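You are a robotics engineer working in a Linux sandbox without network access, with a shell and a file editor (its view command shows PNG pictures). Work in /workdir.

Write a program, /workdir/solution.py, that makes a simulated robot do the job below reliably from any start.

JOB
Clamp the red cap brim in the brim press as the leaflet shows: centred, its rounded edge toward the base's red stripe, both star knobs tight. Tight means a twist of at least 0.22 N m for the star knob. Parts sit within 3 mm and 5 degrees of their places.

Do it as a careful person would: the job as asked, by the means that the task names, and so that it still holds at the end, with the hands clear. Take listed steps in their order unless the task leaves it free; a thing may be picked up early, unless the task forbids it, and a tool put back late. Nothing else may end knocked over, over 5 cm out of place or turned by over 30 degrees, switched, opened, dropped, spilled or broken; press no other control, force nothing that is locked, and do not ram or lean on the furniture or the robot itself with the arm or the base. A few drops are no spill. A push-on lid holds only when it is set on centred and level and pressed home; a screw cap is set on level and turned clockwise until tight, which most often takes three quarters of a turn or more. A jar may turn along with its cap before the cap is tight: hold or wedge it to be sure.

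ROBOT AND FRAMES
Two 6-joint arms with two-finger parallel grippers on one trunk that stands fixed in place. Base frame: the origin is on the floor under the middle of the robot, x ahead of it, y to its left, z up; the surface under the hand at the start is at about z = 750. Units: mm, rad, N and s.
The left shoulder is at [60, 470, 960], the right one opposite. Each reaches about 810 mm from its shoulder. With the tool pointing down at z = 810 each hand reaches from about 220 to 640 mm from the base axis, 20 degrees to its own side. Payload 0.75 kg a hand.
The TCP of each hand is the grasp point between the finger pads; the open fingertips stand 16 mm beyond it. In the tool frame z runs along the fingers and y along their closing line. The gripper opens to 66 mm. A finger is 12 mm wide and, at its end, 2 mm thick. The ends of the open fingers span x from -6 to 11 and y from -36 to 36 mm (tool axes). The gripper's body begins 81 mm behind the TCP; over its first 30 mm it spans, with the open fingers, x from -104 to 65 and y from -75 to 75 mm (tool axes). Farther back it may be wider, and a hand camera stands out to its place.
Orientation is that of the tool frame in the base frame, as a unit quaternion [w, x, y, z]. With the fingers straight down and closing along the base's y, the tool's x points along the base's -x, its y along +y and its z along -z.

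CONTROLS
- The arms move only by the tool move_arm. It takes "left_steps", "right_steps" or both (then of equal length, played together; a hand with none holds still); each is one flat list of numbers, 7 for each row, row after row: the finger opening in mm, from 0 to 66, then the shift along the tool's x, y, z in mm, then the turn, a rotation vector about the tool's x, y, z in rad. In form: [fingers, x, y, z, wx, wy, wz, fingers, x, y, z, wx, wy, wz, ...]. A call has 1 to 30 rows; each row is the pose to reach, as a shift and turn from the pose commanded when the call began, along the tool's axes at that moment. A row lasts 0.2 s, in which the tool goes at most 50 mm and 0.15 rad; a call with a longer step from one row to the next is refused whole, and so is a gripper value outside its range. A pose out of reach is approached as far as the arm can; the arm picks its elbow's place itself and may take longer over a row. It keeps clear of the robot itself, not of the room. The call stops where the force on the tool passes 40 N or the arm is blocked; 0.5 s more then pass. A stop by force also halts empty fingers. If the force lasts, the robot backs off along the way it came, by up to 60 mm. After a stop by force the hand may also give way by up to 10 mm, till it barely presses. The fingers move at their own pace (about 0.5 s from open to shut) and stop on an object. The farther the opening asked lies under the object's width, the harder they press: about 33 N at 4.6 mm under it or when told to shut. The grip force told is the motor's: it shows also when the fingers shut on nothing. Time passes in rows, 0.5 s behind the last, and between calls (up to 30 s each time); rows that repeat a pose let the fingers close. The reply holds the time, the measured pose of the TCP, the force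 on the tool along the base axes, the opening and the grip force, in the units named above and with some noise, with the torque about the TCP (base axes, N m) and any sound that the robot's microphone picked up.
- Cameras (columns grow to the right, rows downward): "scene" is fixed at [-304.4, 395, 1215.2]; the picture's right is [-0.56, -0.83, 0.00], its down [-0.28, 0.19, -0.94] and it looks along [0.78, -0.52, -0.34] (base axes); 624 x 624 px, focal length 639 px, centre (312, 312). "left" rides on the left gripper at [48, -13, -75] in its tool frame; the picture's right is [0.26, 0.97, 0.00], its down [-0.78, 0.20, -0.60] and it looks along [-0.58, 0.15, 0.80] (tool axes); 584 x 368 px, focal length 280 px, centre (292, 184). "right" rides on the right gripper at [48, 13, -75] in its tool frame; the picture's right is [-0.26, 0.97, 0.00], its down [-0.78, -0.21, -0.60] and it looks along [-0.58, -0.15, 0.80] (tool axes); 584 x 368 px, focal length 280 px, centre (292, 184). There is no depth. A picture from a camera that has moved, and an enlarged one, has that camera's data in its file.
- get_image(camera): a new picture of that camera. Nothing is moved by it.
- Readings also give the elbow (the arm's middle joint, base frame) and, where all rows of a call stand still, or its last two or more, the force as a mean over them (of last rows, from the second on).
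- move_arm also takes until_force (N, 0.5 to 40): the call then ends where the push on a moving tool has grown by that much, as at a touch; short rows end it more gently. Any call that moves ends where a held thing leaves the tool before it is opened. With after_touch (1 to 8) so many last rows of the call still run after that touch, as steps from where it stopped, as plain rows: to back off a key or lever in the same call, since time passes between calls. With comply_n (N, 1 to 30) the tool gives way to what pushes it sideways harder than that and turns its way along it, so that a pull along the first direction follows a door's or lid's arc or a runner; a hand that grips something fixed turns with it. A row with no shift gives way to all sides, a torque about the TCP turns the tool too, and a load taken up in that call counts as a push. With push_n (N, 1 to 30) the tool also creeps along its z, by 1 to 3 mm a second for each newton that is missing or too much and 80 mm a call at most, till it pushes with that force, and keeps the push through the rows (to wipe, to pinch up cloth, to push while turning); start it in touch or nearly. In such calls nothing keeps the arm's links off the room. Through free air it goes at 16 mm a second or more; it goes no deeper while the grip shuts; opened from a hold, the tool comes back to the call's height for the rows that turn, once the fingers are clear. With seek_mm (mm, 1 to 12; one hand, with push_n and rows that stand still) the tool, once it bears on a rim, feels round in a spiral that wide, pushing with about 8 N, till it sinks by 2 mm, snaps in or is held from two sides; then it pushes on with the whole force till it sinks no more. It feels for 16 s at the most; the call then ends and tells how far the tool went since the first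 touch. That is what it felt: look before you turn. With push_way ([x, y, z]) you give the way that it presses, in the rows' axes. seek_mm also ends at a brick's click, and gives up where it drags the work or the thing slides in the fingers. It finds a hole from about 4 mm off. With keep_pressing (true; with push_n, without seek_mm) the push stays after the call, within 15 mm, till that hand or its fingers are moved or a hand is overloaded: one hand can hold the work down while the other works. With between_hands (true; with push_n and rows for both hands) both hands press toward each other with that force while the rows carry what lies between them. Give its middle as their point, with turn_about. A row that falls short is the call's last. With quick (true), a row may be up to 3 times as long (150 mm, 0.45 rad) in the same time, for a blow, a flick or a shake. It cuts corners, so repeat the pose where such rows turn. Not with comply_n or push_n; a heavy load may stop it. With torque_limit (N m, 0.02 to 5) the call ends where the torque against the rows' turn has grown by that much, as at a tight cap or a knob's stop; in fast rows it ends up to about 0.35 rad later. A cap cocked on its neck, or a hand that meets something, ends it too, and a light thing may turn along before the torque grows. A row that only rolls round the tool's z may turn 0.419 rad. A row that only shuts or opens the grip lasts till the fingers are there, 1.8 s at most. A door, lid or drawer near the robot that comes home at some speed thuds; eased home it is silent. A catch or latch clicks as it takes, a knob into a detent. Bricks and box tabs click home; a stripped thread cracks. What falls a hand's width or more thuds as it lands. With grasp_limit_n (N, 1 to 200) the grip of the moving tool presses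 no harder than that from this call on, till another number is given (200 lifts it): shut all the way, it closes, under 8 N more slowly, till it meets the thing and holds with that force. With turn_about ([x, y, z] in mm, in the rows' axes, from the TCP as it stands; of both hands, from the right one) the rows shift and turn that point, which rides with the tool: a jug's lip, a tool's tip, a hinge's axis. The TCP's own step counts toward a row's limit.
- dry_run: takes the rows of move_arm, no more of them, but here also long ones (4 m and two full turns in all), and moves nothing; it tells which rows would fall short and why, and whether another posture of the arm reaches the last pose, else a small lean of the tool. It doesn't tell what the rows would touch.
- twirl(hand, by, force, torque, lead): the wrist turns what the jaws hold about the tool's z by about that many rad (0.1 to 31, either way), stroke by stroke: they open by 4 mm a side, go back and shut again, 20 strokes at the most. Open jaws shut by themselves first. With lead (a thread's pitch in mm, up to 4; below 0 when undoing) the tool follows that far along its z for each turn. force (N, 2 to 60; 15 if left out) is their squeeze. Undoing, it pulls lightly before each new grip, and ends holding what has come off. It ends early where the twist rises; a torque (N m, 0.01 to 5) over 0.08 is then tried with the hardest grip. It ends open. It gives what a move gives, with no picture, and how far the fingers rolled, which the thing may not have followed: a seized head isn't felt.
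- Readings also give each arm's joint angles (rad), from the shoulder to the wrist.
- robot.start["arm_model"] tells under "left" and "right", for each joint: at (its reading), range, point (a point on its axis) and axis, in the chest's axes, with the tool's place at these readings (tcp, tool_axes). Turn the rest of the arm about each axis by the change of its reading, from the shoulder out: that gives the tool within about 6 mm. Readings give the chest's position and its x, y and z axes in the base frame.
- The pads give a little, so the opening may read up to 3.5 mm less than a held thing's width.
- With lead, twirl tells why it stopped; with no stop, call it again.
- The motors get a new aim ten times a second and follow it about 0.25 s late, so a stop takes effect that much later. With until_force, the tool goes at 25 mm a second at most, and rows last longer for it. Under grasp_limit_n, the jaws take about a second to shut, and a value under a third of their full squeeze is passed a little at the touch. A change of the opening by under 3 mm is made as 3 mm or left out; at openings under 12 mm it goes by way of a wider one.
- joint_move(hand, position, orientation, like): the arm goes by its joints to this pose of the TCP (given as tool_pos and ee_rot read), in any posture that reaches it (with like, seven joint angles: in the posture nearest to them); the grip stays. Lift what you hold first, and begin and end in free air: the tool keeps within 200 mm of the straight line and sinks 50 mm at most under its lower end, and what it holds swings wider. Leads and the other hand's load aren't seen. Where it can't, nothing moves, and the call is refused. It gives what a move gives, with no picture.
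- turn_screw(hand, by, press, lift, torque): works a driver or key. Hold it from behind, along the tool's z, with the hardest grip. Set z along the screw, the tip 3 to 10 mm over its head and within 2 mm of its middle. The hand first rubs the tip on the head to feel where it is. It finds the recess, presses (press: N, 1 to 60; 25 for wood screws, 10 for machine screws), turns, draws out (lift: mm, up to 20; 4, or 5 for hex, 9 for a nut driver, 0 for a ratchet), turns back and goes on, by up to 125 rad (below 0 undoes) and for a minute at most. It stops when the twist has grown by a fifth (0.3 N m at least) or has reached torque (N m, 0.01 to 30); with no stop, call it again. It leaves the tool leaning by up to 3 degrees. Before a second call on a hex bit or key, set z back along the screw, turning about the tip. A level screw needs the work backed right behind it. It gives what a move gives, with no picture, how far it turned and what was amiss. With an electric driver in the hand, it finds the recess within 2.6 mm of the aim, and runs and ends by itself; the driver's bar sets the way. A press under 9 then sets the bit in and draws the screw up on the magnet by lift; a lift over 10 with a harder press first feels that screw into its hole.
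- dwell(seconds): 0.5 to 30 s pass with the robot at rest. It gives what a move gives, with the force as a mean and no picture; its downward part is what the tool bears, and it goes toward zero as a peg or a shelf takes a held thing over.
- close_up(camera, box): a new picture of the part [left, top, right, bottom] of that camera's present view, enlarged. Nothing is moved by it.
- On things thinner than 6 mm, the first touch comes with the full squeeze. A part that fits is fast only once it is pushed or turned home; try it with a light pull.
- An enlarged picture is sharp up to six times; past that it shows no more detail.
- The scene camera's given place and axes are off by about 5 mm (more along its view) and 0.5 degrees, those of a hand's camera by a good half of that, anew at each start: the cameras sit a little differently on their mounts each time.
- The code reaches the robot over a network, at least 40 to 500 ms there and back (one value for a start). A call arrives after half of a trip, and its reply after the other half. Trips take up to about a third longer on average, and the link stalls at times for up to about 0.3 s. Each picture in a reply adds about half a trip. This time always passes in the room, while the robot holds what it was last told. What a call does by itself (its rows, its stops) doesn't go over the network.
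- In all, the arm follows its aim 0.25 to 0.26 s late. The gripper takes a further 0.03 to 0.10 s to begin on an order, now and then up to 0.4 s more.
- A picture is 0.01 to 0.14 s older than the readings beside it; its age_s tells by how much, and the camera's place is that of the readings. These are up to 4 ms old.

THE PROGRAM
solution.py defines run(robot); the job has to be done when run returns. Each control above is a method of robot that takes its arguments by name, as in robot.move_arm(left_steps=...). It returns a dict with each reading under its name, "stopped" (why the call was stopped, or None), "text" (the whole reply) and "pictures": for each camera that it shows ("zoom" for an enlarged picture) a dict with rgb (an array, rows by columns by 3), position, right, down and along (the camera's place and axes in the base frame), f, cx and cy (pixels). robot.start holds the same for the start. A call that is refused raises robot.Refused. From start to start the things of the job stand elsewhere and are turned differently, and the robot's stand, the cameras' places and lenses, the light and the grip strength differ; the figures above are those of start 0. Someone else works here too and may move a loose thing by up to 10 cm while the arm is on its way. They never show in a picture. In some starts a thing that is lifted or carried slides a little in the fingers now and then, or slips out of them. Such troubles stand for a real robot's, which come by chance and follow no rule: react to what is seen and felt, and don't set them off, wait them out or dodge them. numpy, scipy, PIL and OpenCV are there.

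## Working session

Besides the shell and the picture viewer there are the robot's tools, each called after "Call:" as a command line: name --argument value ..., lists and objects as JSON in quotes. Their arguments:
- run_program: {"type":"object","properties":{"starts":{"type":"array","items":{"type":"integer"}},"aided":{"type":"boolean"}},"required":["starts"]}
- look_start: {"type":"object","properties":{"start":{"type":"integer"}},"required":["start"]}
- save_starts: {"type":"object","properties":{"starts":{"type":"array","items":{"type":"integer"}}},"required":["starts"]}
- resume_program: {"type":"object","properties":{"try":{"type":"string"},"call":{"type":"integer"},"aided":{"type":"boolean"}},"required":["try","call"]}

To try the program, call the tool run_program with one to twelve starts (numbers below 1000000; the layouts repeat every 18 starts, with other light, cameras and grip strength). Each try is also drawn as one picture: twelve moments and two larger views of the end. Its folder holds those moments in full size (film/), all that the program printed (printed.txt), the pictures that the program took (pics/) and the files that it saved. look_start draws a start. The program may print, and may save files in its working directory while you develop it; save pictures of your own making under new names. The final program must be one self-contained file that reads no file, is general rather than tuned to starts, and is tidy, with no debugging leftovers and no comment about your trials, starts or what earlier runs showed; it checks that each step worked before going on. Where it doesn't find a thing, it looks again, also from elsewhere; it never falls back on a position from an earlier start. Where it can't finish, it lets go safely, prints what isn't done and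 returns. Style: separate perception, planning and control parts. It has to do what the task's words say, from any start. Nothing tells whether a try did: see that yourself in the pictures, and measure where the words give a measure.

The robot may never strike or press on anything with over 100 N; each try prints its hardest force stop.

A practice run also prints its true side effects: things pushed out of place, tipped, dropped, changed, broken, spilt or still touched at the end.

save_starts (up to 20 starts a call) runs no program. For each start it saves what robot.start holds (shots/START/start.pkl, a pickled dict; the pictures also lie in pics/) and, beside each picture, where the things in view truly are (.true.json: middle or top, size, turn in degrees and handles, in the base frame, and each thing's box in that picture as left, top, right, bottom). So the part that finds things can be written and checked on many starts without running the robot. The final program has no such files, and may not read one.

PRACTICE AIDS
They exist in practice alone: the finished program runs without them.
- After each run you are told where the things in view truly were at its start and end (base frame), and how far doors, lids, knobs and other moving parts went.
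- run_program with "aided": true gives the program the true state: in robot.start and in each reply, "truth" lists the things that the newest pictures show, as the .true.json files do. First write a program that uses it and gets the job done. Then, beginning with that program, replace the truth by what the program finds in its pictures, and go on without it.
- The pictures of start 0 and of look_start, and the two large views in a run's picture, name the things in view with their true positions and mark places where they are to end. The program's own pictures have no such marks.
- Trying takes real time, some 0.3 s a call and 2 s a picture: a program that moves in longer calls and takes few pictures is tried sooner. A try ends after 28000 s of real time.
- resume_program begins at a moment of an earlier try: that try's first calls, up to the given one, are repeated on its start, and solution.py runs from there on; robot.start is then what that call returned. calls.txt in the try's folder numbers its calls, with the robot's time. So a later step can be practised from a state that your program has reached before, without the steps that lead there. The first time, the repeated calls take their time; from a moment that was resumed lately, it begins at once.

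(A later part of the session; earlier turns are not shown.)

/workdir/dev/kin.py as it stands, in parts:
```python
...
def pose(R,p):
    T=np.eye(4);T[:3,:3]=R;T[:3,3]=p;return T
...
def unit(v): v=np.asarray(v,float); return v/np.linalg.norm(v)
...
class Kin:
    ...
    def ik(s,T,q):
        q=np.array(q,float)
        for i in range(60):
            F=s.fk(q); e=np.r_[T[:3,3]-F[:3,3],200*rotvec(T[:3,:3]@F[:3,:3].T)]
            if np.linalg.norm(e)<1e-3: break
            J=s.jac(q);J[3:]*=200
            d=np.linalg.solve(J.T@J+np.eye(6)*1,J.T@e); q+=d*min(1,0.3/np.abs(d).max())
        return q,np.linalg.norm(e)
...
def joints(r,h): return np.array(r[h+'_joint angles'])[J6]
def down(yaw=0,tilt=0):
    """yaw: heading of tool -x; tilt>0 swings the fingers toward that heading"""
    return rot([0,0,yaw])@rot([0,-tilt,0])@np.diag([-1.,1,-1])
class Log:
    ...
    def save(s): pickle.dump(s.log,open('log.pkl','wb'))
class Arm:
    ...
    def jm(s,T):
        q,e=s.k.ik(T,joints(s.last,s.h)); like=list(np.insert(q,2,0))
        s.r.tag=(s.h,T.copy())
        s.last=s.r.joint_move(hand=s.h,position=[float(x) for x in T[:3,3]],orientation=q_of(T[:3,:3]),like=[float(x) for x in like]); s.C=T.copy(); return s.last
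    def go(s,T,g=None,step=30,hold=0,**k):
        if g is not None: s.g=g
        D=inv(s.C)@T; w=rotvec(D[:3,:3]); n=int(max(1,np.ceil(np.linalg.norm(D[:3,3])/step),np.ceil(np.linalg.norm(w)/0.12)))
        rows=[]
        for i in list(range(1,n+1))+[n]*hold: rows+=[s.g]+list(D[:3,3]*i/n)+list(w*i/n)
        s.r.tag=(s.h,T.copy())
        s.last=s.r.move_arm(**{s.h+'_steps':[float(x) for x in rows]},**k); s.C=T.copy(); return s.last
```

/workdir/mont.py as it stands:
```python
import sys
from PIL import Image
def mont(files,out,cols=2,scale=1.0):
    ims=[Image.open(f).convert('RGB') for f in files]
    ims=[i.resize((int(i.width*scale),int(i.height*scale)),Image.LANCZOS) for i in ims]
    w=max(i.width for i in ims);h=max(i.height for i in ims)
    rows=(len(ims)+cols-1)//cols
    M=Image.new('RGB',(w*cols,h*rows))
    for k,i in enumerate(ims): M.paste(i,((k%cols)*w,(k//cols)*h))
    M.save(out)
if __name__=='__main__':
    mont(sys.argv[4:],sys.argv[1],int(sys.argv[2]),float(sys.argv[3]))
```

View /workdir/v/a.png

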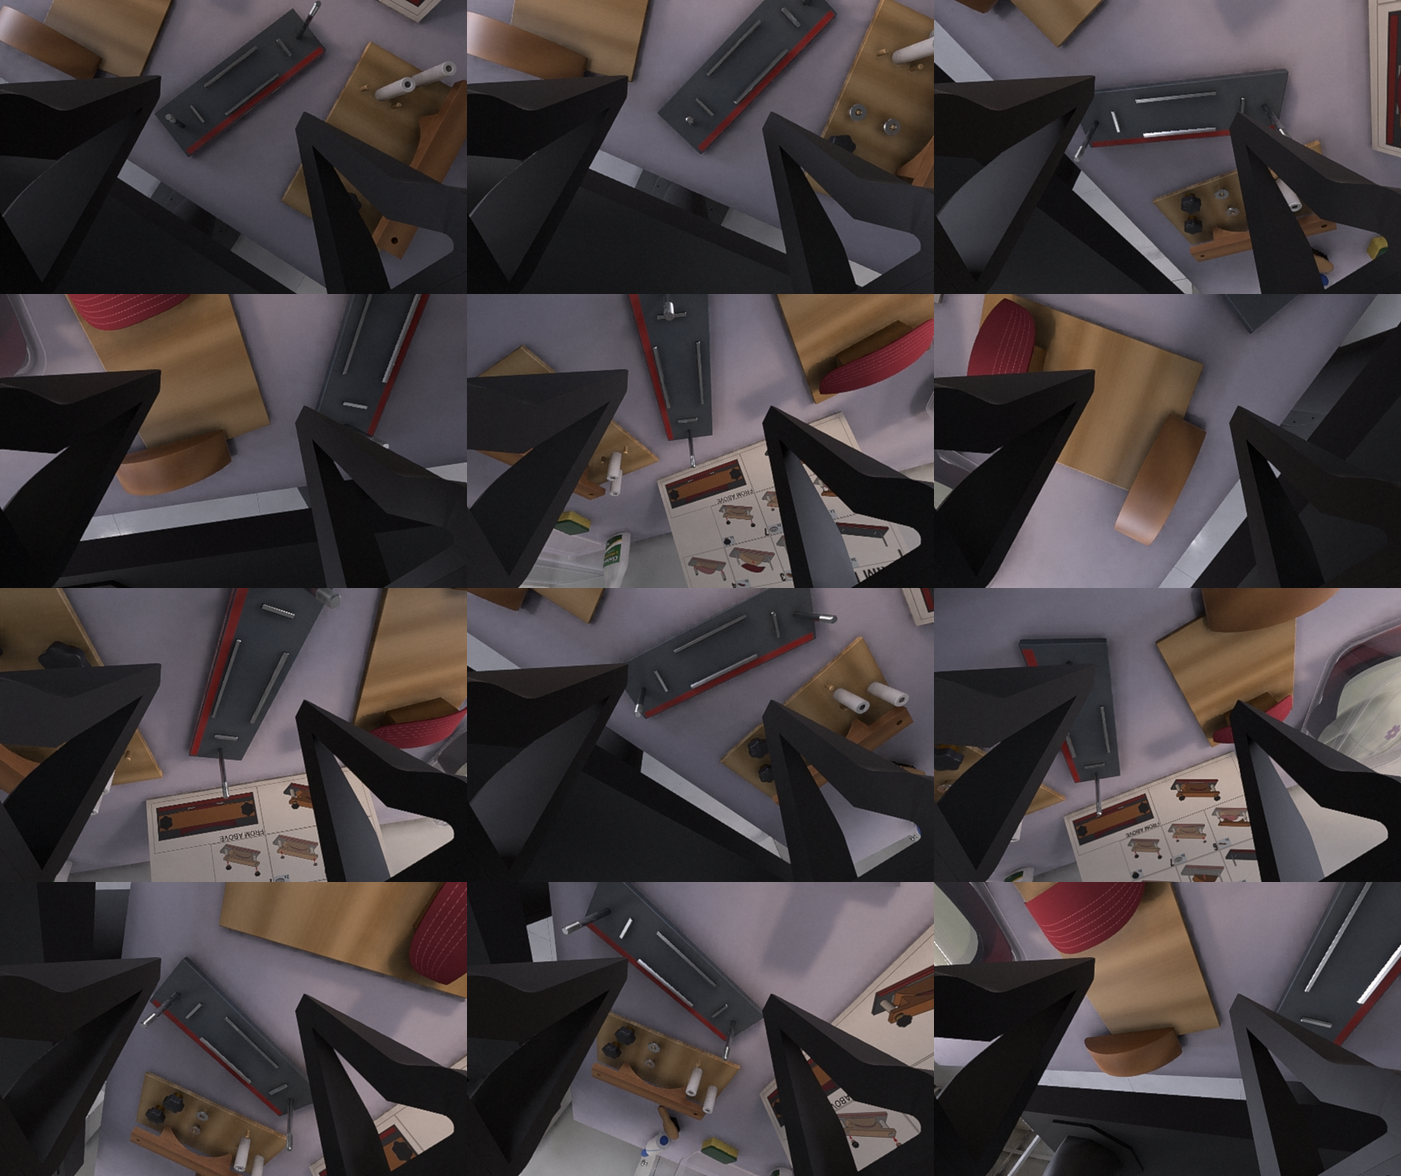

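```bash
cd /workdir; cat > solution.py <<'E'
import sys; sys.path.insert(0,'/workdir/dev')
from kin import *
def run(robot):
    robot=Log(robot)
    TT=[t for t in robot.start['truth'] if t['name'] in('press base','lower mould','cap brim','upper mould','stop sleeve','washer','star knob','brim board','clamp board')]
    T={t['name']:t for t in TT}
    L,Rr=Arm(robot,'left'),Arm(robot,'right')
    sc=robot.start['pictures']['scene']
    def proj(p):
        d=np.array(p)-sc['position']; z=d@sc['along']; return np.array([d@sc['right']/z*sc['f']+sc['cx'],d@sc['down']/z*sc['f']+sc['cy']]),z
    try:
        L.jm(pose(down(0),[300,300,1150]));Rr.jm(pose(down(0),[300,-300,1150]))
        robot.get_image(camera='scene')
        for t in TT:
            c=np.array(t['centre']); a=np.radians(t['yaw']); u=np.array([np.cos(a),np.sin(a),0])
            pts=[(c,max(t['size']))]
            if t['size'][0]>200: pts+=[(c+u*90,100),(c-u*90,100)]
            for p,sz in pts:
                uv,z=proj(p); h=max(40,0.6*sz*sc['f']/z)
                box=[uv[0]-h,uv[1]-h,uv[0]+h,uv[1]+h]
                if min(box)<0 or max(box)>624: continue
                robot.tag=t['name']
                robot.close_up(camera='scene',box=[int(x) for x in box])
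        # top views
        for t in TT:
            A=L if t['centre'][1]>T['press base']['centre'][1]-1 else Rr
            sg=1 if A is L else -1
            if 'board' in t['name']: continue
            dist=230 if max(t['size'])>100 else 190
            for tilt in (-0.38,0.2):
              for yaw in (-sg*0.7, np.pi-sg*0.7, np.pi/2-sg*0.7,-np.pi/2-sg*0.7):
                R=down(yaw,tilt)
                d=R@unit([-0.37,0.1*sg,0.92])
                p=np.array(t['centre'])-d*dist-R@np.array([48,-13*sg,-75])
                Tt=pose(R,p)
                body=[p+R@np.array(c) for c in [(-130,0,-130),(-104,75,-81),(-104,-75,-81),(65,75,-81),(65,-75,-81),(0,0,-200)]]
                if any(b[0]>580+max(0,b[2]-800)*0.4 for b in body): continue
                q,e=A.k.ik(Tt,joints(A.last,A.h))
                if e>0.1 or (q<A.k.rng[:,0]+.05).any() or (q>A.k.rng[:,1]-.05).any() or q[2]<0.2: continue
                try:
                    A.jm(pose(R,p+[0,0,60]));A.go(pose(R,p+[0,0,20]),hold=3)
                except robot.Refused as ex: print(ex); continue
                robot.tag=t['name']
                robot.get_image(camera=A.h)
                robot.close_up(camera=A.h,box=[146,0,438,184] if dist>200 else [219,60,365,152])
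                A.go(pose(R,p+[0,0,80]))
                break
            if t['name']=='press base': A.jm(pose(down(0),[300,300,1150]))
        Rr.jm(pose(down(0),[300,-300,1150]))
        # drag the base by a stud
        b=T['press base'];a=np.radians(b['yaw']); u=np.array([np.cos(a),np.sin(a),0]);c=np.array(b['centre'])
        st=min((c+u*110,c-u*110),key=lambda p:np.linalg.norm(p[:2]-[60,470]))
        L.jm(pose(down(0),[st[0],st[1],930])); 
        r=L.go(pose(down(0),[st[0],st[1],825]),hold=3); print(r['left_tool_pos'],r['stopped']); robot.get_image(camera='left')
        r=L.go(L.C,g=0,hold=3); print(r['left_opening'],r['left_ft_force']); robot.get_image(camera='left')
        for i in range(8):
            r=L.go(pose(down(0),L.C[:3,3]+[-5,10,0]),step=6,hold=2); print(r['left_tool_pos'],r['left_opening'],r['left_ft_force'],r['stopped'])
        robot.get_image(camera='left')
        r=L.go(L.C,g=66,hold=3)
        L.go(pose(down(0),L.C[:3,3]+[0,0,120]))
    finally: robot.save()
E
```

```text
(no output)
```

Call:
run_program --starts '[3,7,10,17]' --aided true

```text
start 3: the program ran to its end; ended at 109 s after 116 calls; force stops 0; side effects: none; picture: runs/006_start3/film.png
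truly, at the start (base frame, mm): press base middle [473.0, 55.0, 796.0], turned 180.0 degrees; lower mould middle [364.0, 341.0, 783.0], turned -132.0 degrees; cap brim middle [529.0, 365.0, 788.0], turned -85.0 degrees; upper mould middle [426.0, -175.0, 780.0], turned 4.0 degrees; stop sleeve middle [518.0, -91.0, 785.0], turned -66.0 degrees; washer middle [397.0, -57.0, 769.0], turned -86.0 degrees; stop sleeve middle [448.0, -83.0, 785.0], turned -64.0 degrees; washer middle [401.0, -112.0, 769.0], turned -86.0 degrees; star knob middle [585.0, -58.0, 765.0], turned 6.0 degrees; star knob middle [315.0, -47.0, 771.0], turned -87.0 degrees; clamp board middle [422.0, -116.0, 761.0], turned -86.0 degrees; brim board middle [470.0, 360.0, 777.0], turned -85.0 degrees; cap brush middle [559.0, -328.0, 766.0], turned -62.0 degrees; brim press leaflet middle [783.0, 126.0, 883.0], turned -85.0 degrees
truly, at the end (base frame, mm): press base middle [443.0, 98.0, 796.0], turned 159.0 degrees; lower mould middle [364.0, 341.0, 783.0], turned -132.0 degrees; cap brim middle [529.0, 365.0, 788.0], turned -85.0 degrees; upper mould middle [426.0, -175.0, 780.0], turned 4.0 degrees; stop sleeve middle [518.0, -91.0, 785.0], turned -66.0 degrees; washer middle [397.0, -57.0, 769.0], turned -86.0 degrees; stop sleeve middle [448.0, -83.0, 785.0], turned -64.0 degrees; washer middle [401.0, -112.0, 769.0], turned -86.0 degrees; star knob middle [585.0, -58.0, 765.0], turned 6.0 degrees; star knob middle [315.0, -47.0, 771.0], turned -87.0 degrees; brim board middle [470.0, 360.0, 777.0], turned -85.0 degrees; clamp board middle [422.0, -116.0, 761.0], turned -86.0 degrees
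it found no way there; nothing moved
[362.1, 55.9, 820.2] None
7.4 [1.0, -1.9, 3.8]
[360.0, 57.7, 819.8] 7.4 [11.8, -17.6, 0.9] None
[356.0, 69.9, 818.5] 7.4 [11.9, -16.0, -0.3] None
[351.7, 80.6, 817.5] 7.4 [11.9, -16.7, 1.0] None
[346.6, 92.0, 816.2] 7.4 [11.9, -14.1, -0.4] None
[341.1, 102.0, 814.6] 7.0 [10.9, -14.9, 0.4] None
[332.4, 112.4, 812.4] 3.7 [10.0, -14.3, -1.3] None
[327.4, 123.5, 811.3] 2.2 [10.2, -12.6, -2.6] None
[320.8, 134.4, 810.5] 0.0 [9.1, -13.5, -3.2] None

start 7: the program crashed; ended at 108 s after 115 calls; force stops 0; side effects: none; picture: runs/006_start7/film.png
truly, at the start (base frame, mm): press base middle [560.0, 68.0, 796.0], turned -115.0 degrees; lower mould middle [385.0, 303.0, 783.0], turned 70.0 degrees; cap brim middle [542.0, 322.0, 788.0], turned -92.0 degrees; upper mould middle [463.0, -248.0, 780.0], turned 1.0 degrees; stop sleeve middle [480.0, -161.0, 785.0], turned -14.0 degrees; washer middle [442.0, -128.0, 769.0], turned -89.0 degrees; stop sleeve middle [566.0, -192.0, 785.0], turned -143.0 degrees; washer middle [442.0, -183.0, 769.0], turned -89.0 degrees; star knob middle [272.0, -118.0, 763.0], turned 46.0 degrees; star knob middle [327.0, -184.0, 771.0], turned 130.0 degrees; clamp board middle [463.0, -188.0, 761.0], turned -89.0 degrees; brim board middle [482.0, 325.0, 777.0], turned -92.0 degrees
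truly, at the end (base frame, mm): press base middle [560.0, 68.0, 796.0], turned -115.0 degrees; lower mould middle [385.0, 303.0, 783.0], turned 70.0 degrees; cap brim middle [542.0, 322.0, 788.0], turned -92.0 degrees; upper mould middle [463.0, -248.0, 780.0], turned 1.0 degrees; stop sleeve middle [480.0, -161.0, 785.0], turned -14.0 degrees; washer middle [442.0, -128.0, 769.0], turned -89.0 degrees; stop sleeve middle [566.0, -192.0, 785.0], turned -143.0 degrees; washer middle [442.0, -183.0, 769.0], turned -89.0 degrees; star knob middle [272.0, -118.0, 763.0], turned 46.0 degrees; star knob middle [327.0, -184.0, 771.0], turned 130.0 degrees; brim board middle [482.0, 325.0, 777.0], turned -92.0 degrees; box lid middle [613.0, 558.0, 850.0], turned -88.0 degrees; baseball cap middle [644.0, 555.0, 824.0], its own corners [[515.0, 634.0, 788.0], [515.0, 491.0, 777.0], [723.0, 480.0, 810.0], [720.0, 616.0, 832.0]], 71% lying open; baseball cap middle [622.0, 564.0, 799.0], its own corners [[473.0, 630.0, 765.0], [483.0, 480.0, 763.0], [693.0, 488.0, 765.0], [750.0, 657.0, 812.0]], 68% lying open; baseball cap middle [619.0, 564.0, 796.0], its own corners [[483.0, 636.0, 756.0], [489.0, 482.0, 756.0], [697.0, 503.0, 764.0], [698.0, 639.0, 766.0]], 70% lying open; storage box middle [613.0, 558.0, 800.0], turned -88.0 degrees
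Traceback (most recent call last):
  File "solution.py", line 53, in run
    L.jm(pose(down(0),[st[0],st[1],930]));
    ~~~~^^^^^^^^^^^^^^^^^^^^^^^^^^^^^^^^^
  File "/workdir/dev/kin.py", line 63, in jm
    s.last=s.r.joint_move(hand=s.h,position=[float(x) for x in T[:3,3]],orientation=q_of(T[:3,:3]),like=[float(x) for x in like]); s.C=T.copy(); return s.last
           ~~~~~~~~~~~~~~^^^^^^^^^^^^^^^^^^^^^^^^^^^^^^^^^^^^^^^^^^^^^^^^^^^^^^^^^^^^^^^^^^^^^^^^^^^^^^^^^^^^^^^^^^^^^^^^^^^^^^^^
  File "/workdir/dev/kin.py", line 51, in f
    try: r=getattr(s.r,n)(**k)
           ~~~~~~~~~~~~~~^^^^^
Refused: it found no way there; nothing moved

start 10: the program ran to its end; ended at 153 s after 126 calls; force stops 0; side effects: none; picture: runs/006_start10/film.png
truly, at the start (base frame, mm): press base middle [447.0, 76.0, 796.0], turned 152.0 degrees; lower mould middle [384.0, 285.0, 783.0], turned 45.0 degrees; cap brim middle [530.0, 312.0, 788.0], turned -96.0 degrees; upper mould middle [446.0, -223.0, 780.0], turned 4.0 degrees; stop sleeve middle [379.0, -107.0, 785.0], turned -73.0 degrees; washer middle [419.0, -104.0, 769.0], turned -86.0 degrees; stop sleeve middle [615.0, -96.0, 760.0], turned 94.0 degrees; washer middle [422.0, -159.0, 769.0], turned -86.0 degrees; star knob middle [316.0, -107.0, 771.0], turned 16.0 degrees; star knob middle [342.0, -164.0, 771.0], turned -86.0 degrees; clamp board middle [443.0, -163.0, 761.0], turned -86.0 degrees; brim board middle [470.0, 319.0, 777.0], turned -96.0 degrees; cap brush middle [559.0, -378.0, 766.0], turned -62.0 degrees
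truly, at the end (base frame, mm): press base middle [430.0, 98.0, 796.0], turned 144.0 degrees; lower mould middle [384.0, 285.0, 783.0], turned 45.0 degrees; cap brim middle [530.0, 312.0, 788.0], turned -96.0 degrees; upper mould middle [446.0, -223.0, 780.0], turned 4.0 degrees; stop sleeve middle [379.0, -107.0, 785.0], turned -73.0 degrees; washer middle [419.0, -104.0, 769.0], turned -86.0 degrees; stop sleeve middle [615.0, -96.0, 760.0], turned 94.0 degrees; washer middle [422.0, -159.0, 769.0], turned -86.0 degrees; star knob middle [316.0, -107.0, 771.0], turned 16.0 degrees; star knob middle [342.0, -164.0, 771.0], turned -86.0 degrees; brim board middle [470.0, 319.0, 777.0], turned -96.0 degrees; clamp board middle [443.0, -163.0, 761.0], turned -86.0 degrees
[350.0, 129.3, 821.9] None
7.4 [0.1, 1.2, 5.0]
[349.4, 130.6, 821.0] 7.3 [12.3, -14.7, 0.0] None
[342.7, 139.4, 818.7] 7.3 [11.0, -15.6, -0.7] None
[333.6, 150.7, 816.3] 5.4 [10.5, -14.0, -1.1] None
[324.5, 160.9, 815.0] 0.9 [7.1, -15.6, 1.4] None
[317.4, 175.8, 814.9] 0.0 [-1.0, 2.0, -0.3] stopped in row 4 (left hand): the held thing left the tool; the commanded pose is now the measured one
[310.4, 184.3, 811.9] 0.0 [3.9, -6.2, -2.8] None
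[305.6, 194.1, 811.3] 0.0 [4.1, -5.7, -2.7] None
[300.9, 204.2, 812.3] 0.0 [3.9, -5.4, -3.0] None

start 17: the program ran to its end; ended at 141 s after 136 calls; force stops 0; side effects: none; picture: runs/006_start17/film.png
truly, at the start (base frame, mm): press base middle [376.0, 90.0, 796.0], turned 26.0 degrees; lower mould middle [296.0, 289.0, 783.0], turned 113.0 degrees; cap brim middle [450.0, 347.0, 788.0], turned -96.0 degrees; upper mould middle [401.0, -190.0, 780.0], turned -3.0 degrees; stop sleeve middle [523.0, -147.0, 785.0], turned -113.0 degrees; washer middle [386.0, -69.0, 769.0], turned -93.0 degrees; stop sleeve middle [497.0, -100.0, 785.0], turned -140.0 degrees; washer middle [384.0, -124.0, 769.0], turned -93.0 degrees; star knob middle [271.0, -55.0, 771.0], turned -119.0 degrees; star knob middle [333.0, -91.0, 771.0], turned 16.0 degrees; clamp board middle [404.0, -130.0, 761.0], turned -93.0 degrees; brim board middle [390.0, 353.0, 777.0], turned -96.0 degrees; cap brush middle [509.0, -328.0, 766.0], turned -62.0 degrees; brim press leaflet middle [719.0, 30.0, 883.0], turned -75.0 degrees
truly, at the end (base frame, mm): press base middle [357.0, 131.0, 796.0], turned 5.0 degrees; lower mould middle [296.0, 289.0, 783.0], turned 113.0 degrees; cap brim middle [450.0, 347.0, 788.0], turned -96.0 degrees; upper mould middle [401.0, -190.0, 780.0], turned -3.0 degrees; stop sleeve middle [523.0, -147.0, 785.0], turned -113.0 degrees; washer middle [386.0, -69.0, 769.0], turned -93.0 degrees; stop sleeve middle [497.0, -100.0, 785.0], turned -140.0 degrees; washer middle [384.0, -124.0, 769.0], turned -93.0 degrees; star knob middle [271.0, -55.0, 771.0], turned -119.0 degrees; star knob middle [333.0, -91.0, 771.0],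 turned 16.0 degrees; brim board middle [390.0, 353.0, 777.0], turned -96.0 degrees; clamp board middle [404.0, -130.0, 761.0], turned -93.0 degrees; cap brush middle [509.0, -328.0, 766.0], turned -62.0 degrees
it found no way there; nothing moved
[277.1, 43.1, 820.7] None
7.1 [-0.8, 1.0, 2.7]
[273.6, 45.5, 819.7] 7.1 [8.2, -15.4, 0.9] None
[264.9, 56.3, 816.5] 7.1 [5.8, -13.9, 0.7] None
[258.5, 67.7, 814.1] 7.5 [5.8, -11.2, -0.4] None
[251.7, 78.7, 812.8] 5.4 [3.6, -13.0, 0.3] None
[244.5, 89.3, 811.1] 3.4 [3.3, -11.8, -2.7] None
[238.8, 101.6, 809.9] 2.4 [1.8, -11.5, -3.5] None
[234.5, 112.6, 809.1] 1.7 [3.2, -10.7, -4.2] None
[230.4, 123.3, 808.3] 1.0 [3.5, -10.9, -5.0] None
```

```bash
cd /workdir; python3 - <<'E'
import pickle,glob
for s in (3,7,10,17):
    log=pickle.load(open(f'runs/006_start{s}/log.pkl','rb'))
    print(s,[(i,t.split()[0][:2]+t.split()[-1][:3],k['camera'][0]) for i,(n,k,r,t) in enumerate(log) if n=='close_up'])
E
ls runs/006_start7/pics | grep png | tr '\n' ' '
```

```text
3 [(4, 'prbas', 's'), (5, 'prbas', 's'), (6, 'prbas', 's'), (7, 'lomou', 's'), (8, 'cabri', 's'), (9, 'upmou', 's'), (10, 'upmou', 's'), (11, 'stsle', 's'), (12, 'wawas', 's'), (13, 'stsle', 's'), (14, 'wawas', 's'), (15, 'stkno', 's'), (16, 'stkno', 's'), (17, 'brboa', 's'), (21, 'prbas', 'l'), (27, 'lomou', 'l'), (32, 'lomou', 'l'), (37, 'cabri', 'l'), (42, 'cabri', 'l'), (47, 'upmou', 'r'), (52, 'upmou', 'r'), (58, 'stsle', 'r'), (63, 'wawas', 'r'), (68, 'wawas', 'r'), (73, 'stsle', 'r'), (78, 'stsle', 'r'), (83, 'wawas', 'r'), (88, 'wawas', 'r'), (93, 'stkno', 'r'), (98, 'stkno', 'r')]
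7 [(4, 'prbas', 's'), (5, 'prbas', 's'), (6, 'prbas', 's'), (7, 'lomou', 's'), (8, 'cabri', 's'), (9, 'upmou', 's'), (10, 'upmou', 's'), (11, 'stsle', 's'), (12, 'wawas', 's'), (13, 'stsle', 's'), (14, 'wawas', 's'), (15, 'stkno', 's'), (16, 'stkno', 's'), (17, 'brboa', 's'), (21, 'prbas', 'l'), (27, 'lomou', 'l'), (32, 'lomou', 'l'), (37, 'cabri', 'l'), (42, 'cabri', 'l'), (47, 'upmou', 'r'), (52, 'upmou', 'r'), (57, 'stsle', 'r'), (62, 'stsle', 'r'), (67, 'wawas', 'r'), (72, 'wawas', 'r'), (77, 'stsle', 'r'), (82, 'stsle', 'r'), (87, 'wawas', 'r'), (92, 'wawas', 'r'), (97, 'stkno', 'r'), (102, 'stkno', 'r'), (107, 'stkno', 'r'), (112, 'stkno', 'r')]
10 [(4, 'prbas', 's'), (5, 'prbas', 's'), (6, 'prbas', 's'), (7, 'lomou', 's'), (8, 'cabri', 's'), (9, 'upmou', 's'), (10, 'upmou', 's'), (11, 'upmou', 's'), (12, 'stsle', 's'), (13, 'wawas', 's'), (14, 'stsle', 's'), (15, 'wawas', 's'), (16, 'stkno', 's'), (17, 'stkno', 's'), (18, 'clboa', 's'), (22, 'prbas', 'l'), (27, 'prbas', 'l'), (33, 'lomou', 'l'), (38, 'lomou', 'l'), (43, 'cabri', 'l'), (48, 'cabri', 'l'), (53, 'upmou', 'r'), (58, 'upmou', 'r'), (63, 'stsle', 'r'), (68, 'stsle', 'r'), (73, 'wawas', 'r'), (78, 'wawas', 'r'), (83, 'wawas', 'r'), (88, 'wawas', 'r'), (93, 'stkno', 'r'), (98, 'stkno', 'r'), (103, 'stkno', 'r'), (108, 'stkno', 'r')]
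17 [(4, 'prbas', 's'), (5, 'prbas', 's'), (6, 'prbas', 's'), (7, 'lomou', 's'), (8, 'cabri', 's'), (9, 'upmou', 's'), (10, 'upmou', 's'), (11, 'stsle', 's'), (12, 'wawas', 's'), (13, 'stsle', 's'), (14, 'wawas', 's'), (15, 'stkno', 's'), (16, 'stkno', 's'), (17, 'brboa', 's'), (21, 'prbas', 'l'), (26, 'prbas', 'l'), (32, 'lomou', 'l'), (37, 'lomou', 'l'), (42, 'cabri', 'l'), (47, 'cabri', 'l'), (52, 'upmou', 'r'), (57, 'upmou', 'r'), (62, 'stsle', 'r'), (67, 'stsle', 'r'), (72, 'wawas', 'r'), (78, 'wawas', 'r'), (83, 'stsle', 'r'), (88, 'stsle', 'r'), (93, 'wawas', 'r'), (98, 'wawas', 'r'), (103, 'stkno', 'r'), (108, 'stkno', 'r'), (113, 'stkno', 'r'), (118, 'stkno', 'r')]
000_left.png 000_right.png 000_scene.png 003_scene.png 004_zoom.png 005_zoom.png 006_zoom.png 007_zoom.png 008_zoom.png 009_zoom.png 010_zoom.png 011_zoom.png 012_zoom.png 013_zoom.png 014_zoom.png 015_zoom.png 016_zoom.png 017_zoom.png 021_left.png 022_zoom.png 028_left.png 029_zoom.png 034_left.png 035_zoom.png 040_left.png 041_zoom.png 046_left.png 047_zoom.png 052_right.png 053_zoom.png 058_right.png 059_zoom.png 064_right.png 065_zoom.png 070_right.png 071_zoom.png 075_right.png 077_zoom.png 082_right.png 083_zoom.png 088_right.png 089_zoom.png 094_right.png 095_zoom.png 099_right.png 101_zoom.png 106_right.png 107_zoom.png 111_right.png 112_zoom.png 117_right.png 118_zoom.png 123_right.png 124_zoom.png 129_right.png 130_zoom.png 
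```

```bash
cd /workdir; cat >> dev/kin.py <<'E'
def load(run):
    """log with picture files attached"""
    import glob
    log=pickle.load(open(run+'/log.pkl','rb'))
    fs=sorted([f for f in glob.glob(run+'/pics/*.png') if not f.split('/')[-1].startswith('000_')],key=lambda f:int(f.split('/')[-1].split('_')[0]))
    k=0
    for c,p in log[0][2]['pictures'].items(): p['file']=run+f'/pics/000_{c}.png'
    for n,a,r,t in log[1:]:
        for c,p in r['pictures'].items(): p['file']=fs[k]; k+=1
    assert k==len(fs),(k,len(fs))
    return log
E
python3 - <<'E'
import sys; sys.path.insert(0,'dev')
from kin import *
from mont import mont
from PIL import Image
def f(s,i):
    log=load(f'runs/006_start{s}'); return list(log[i][2]['pictures'].values())[0]['file']
def bright(files,out,cols,scale):
    mont(files,out,cols,scale); a=np.array(Image.open(out)).astype(float)/255; Image.fromarray((np.clip(a*1.5,0,1)**0.8*255).astype('uint8')).save(out)
bright([f(7,15),f(7,16),f(3,15),f(3,16),f(17,12),f(17,11),f(17,9),f(17,10),f(3,7),f(3,8),f(10,8),f(17,5)],'v/a.png',4,0.7)
bright([f(7,97),f(7,107),f(17,103),f(17,72),f(17,62),f(17,42),f(17,32),f(17,21),f(17,52)],'v/b.png',3,1)
E
```

```text
(no output)
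```

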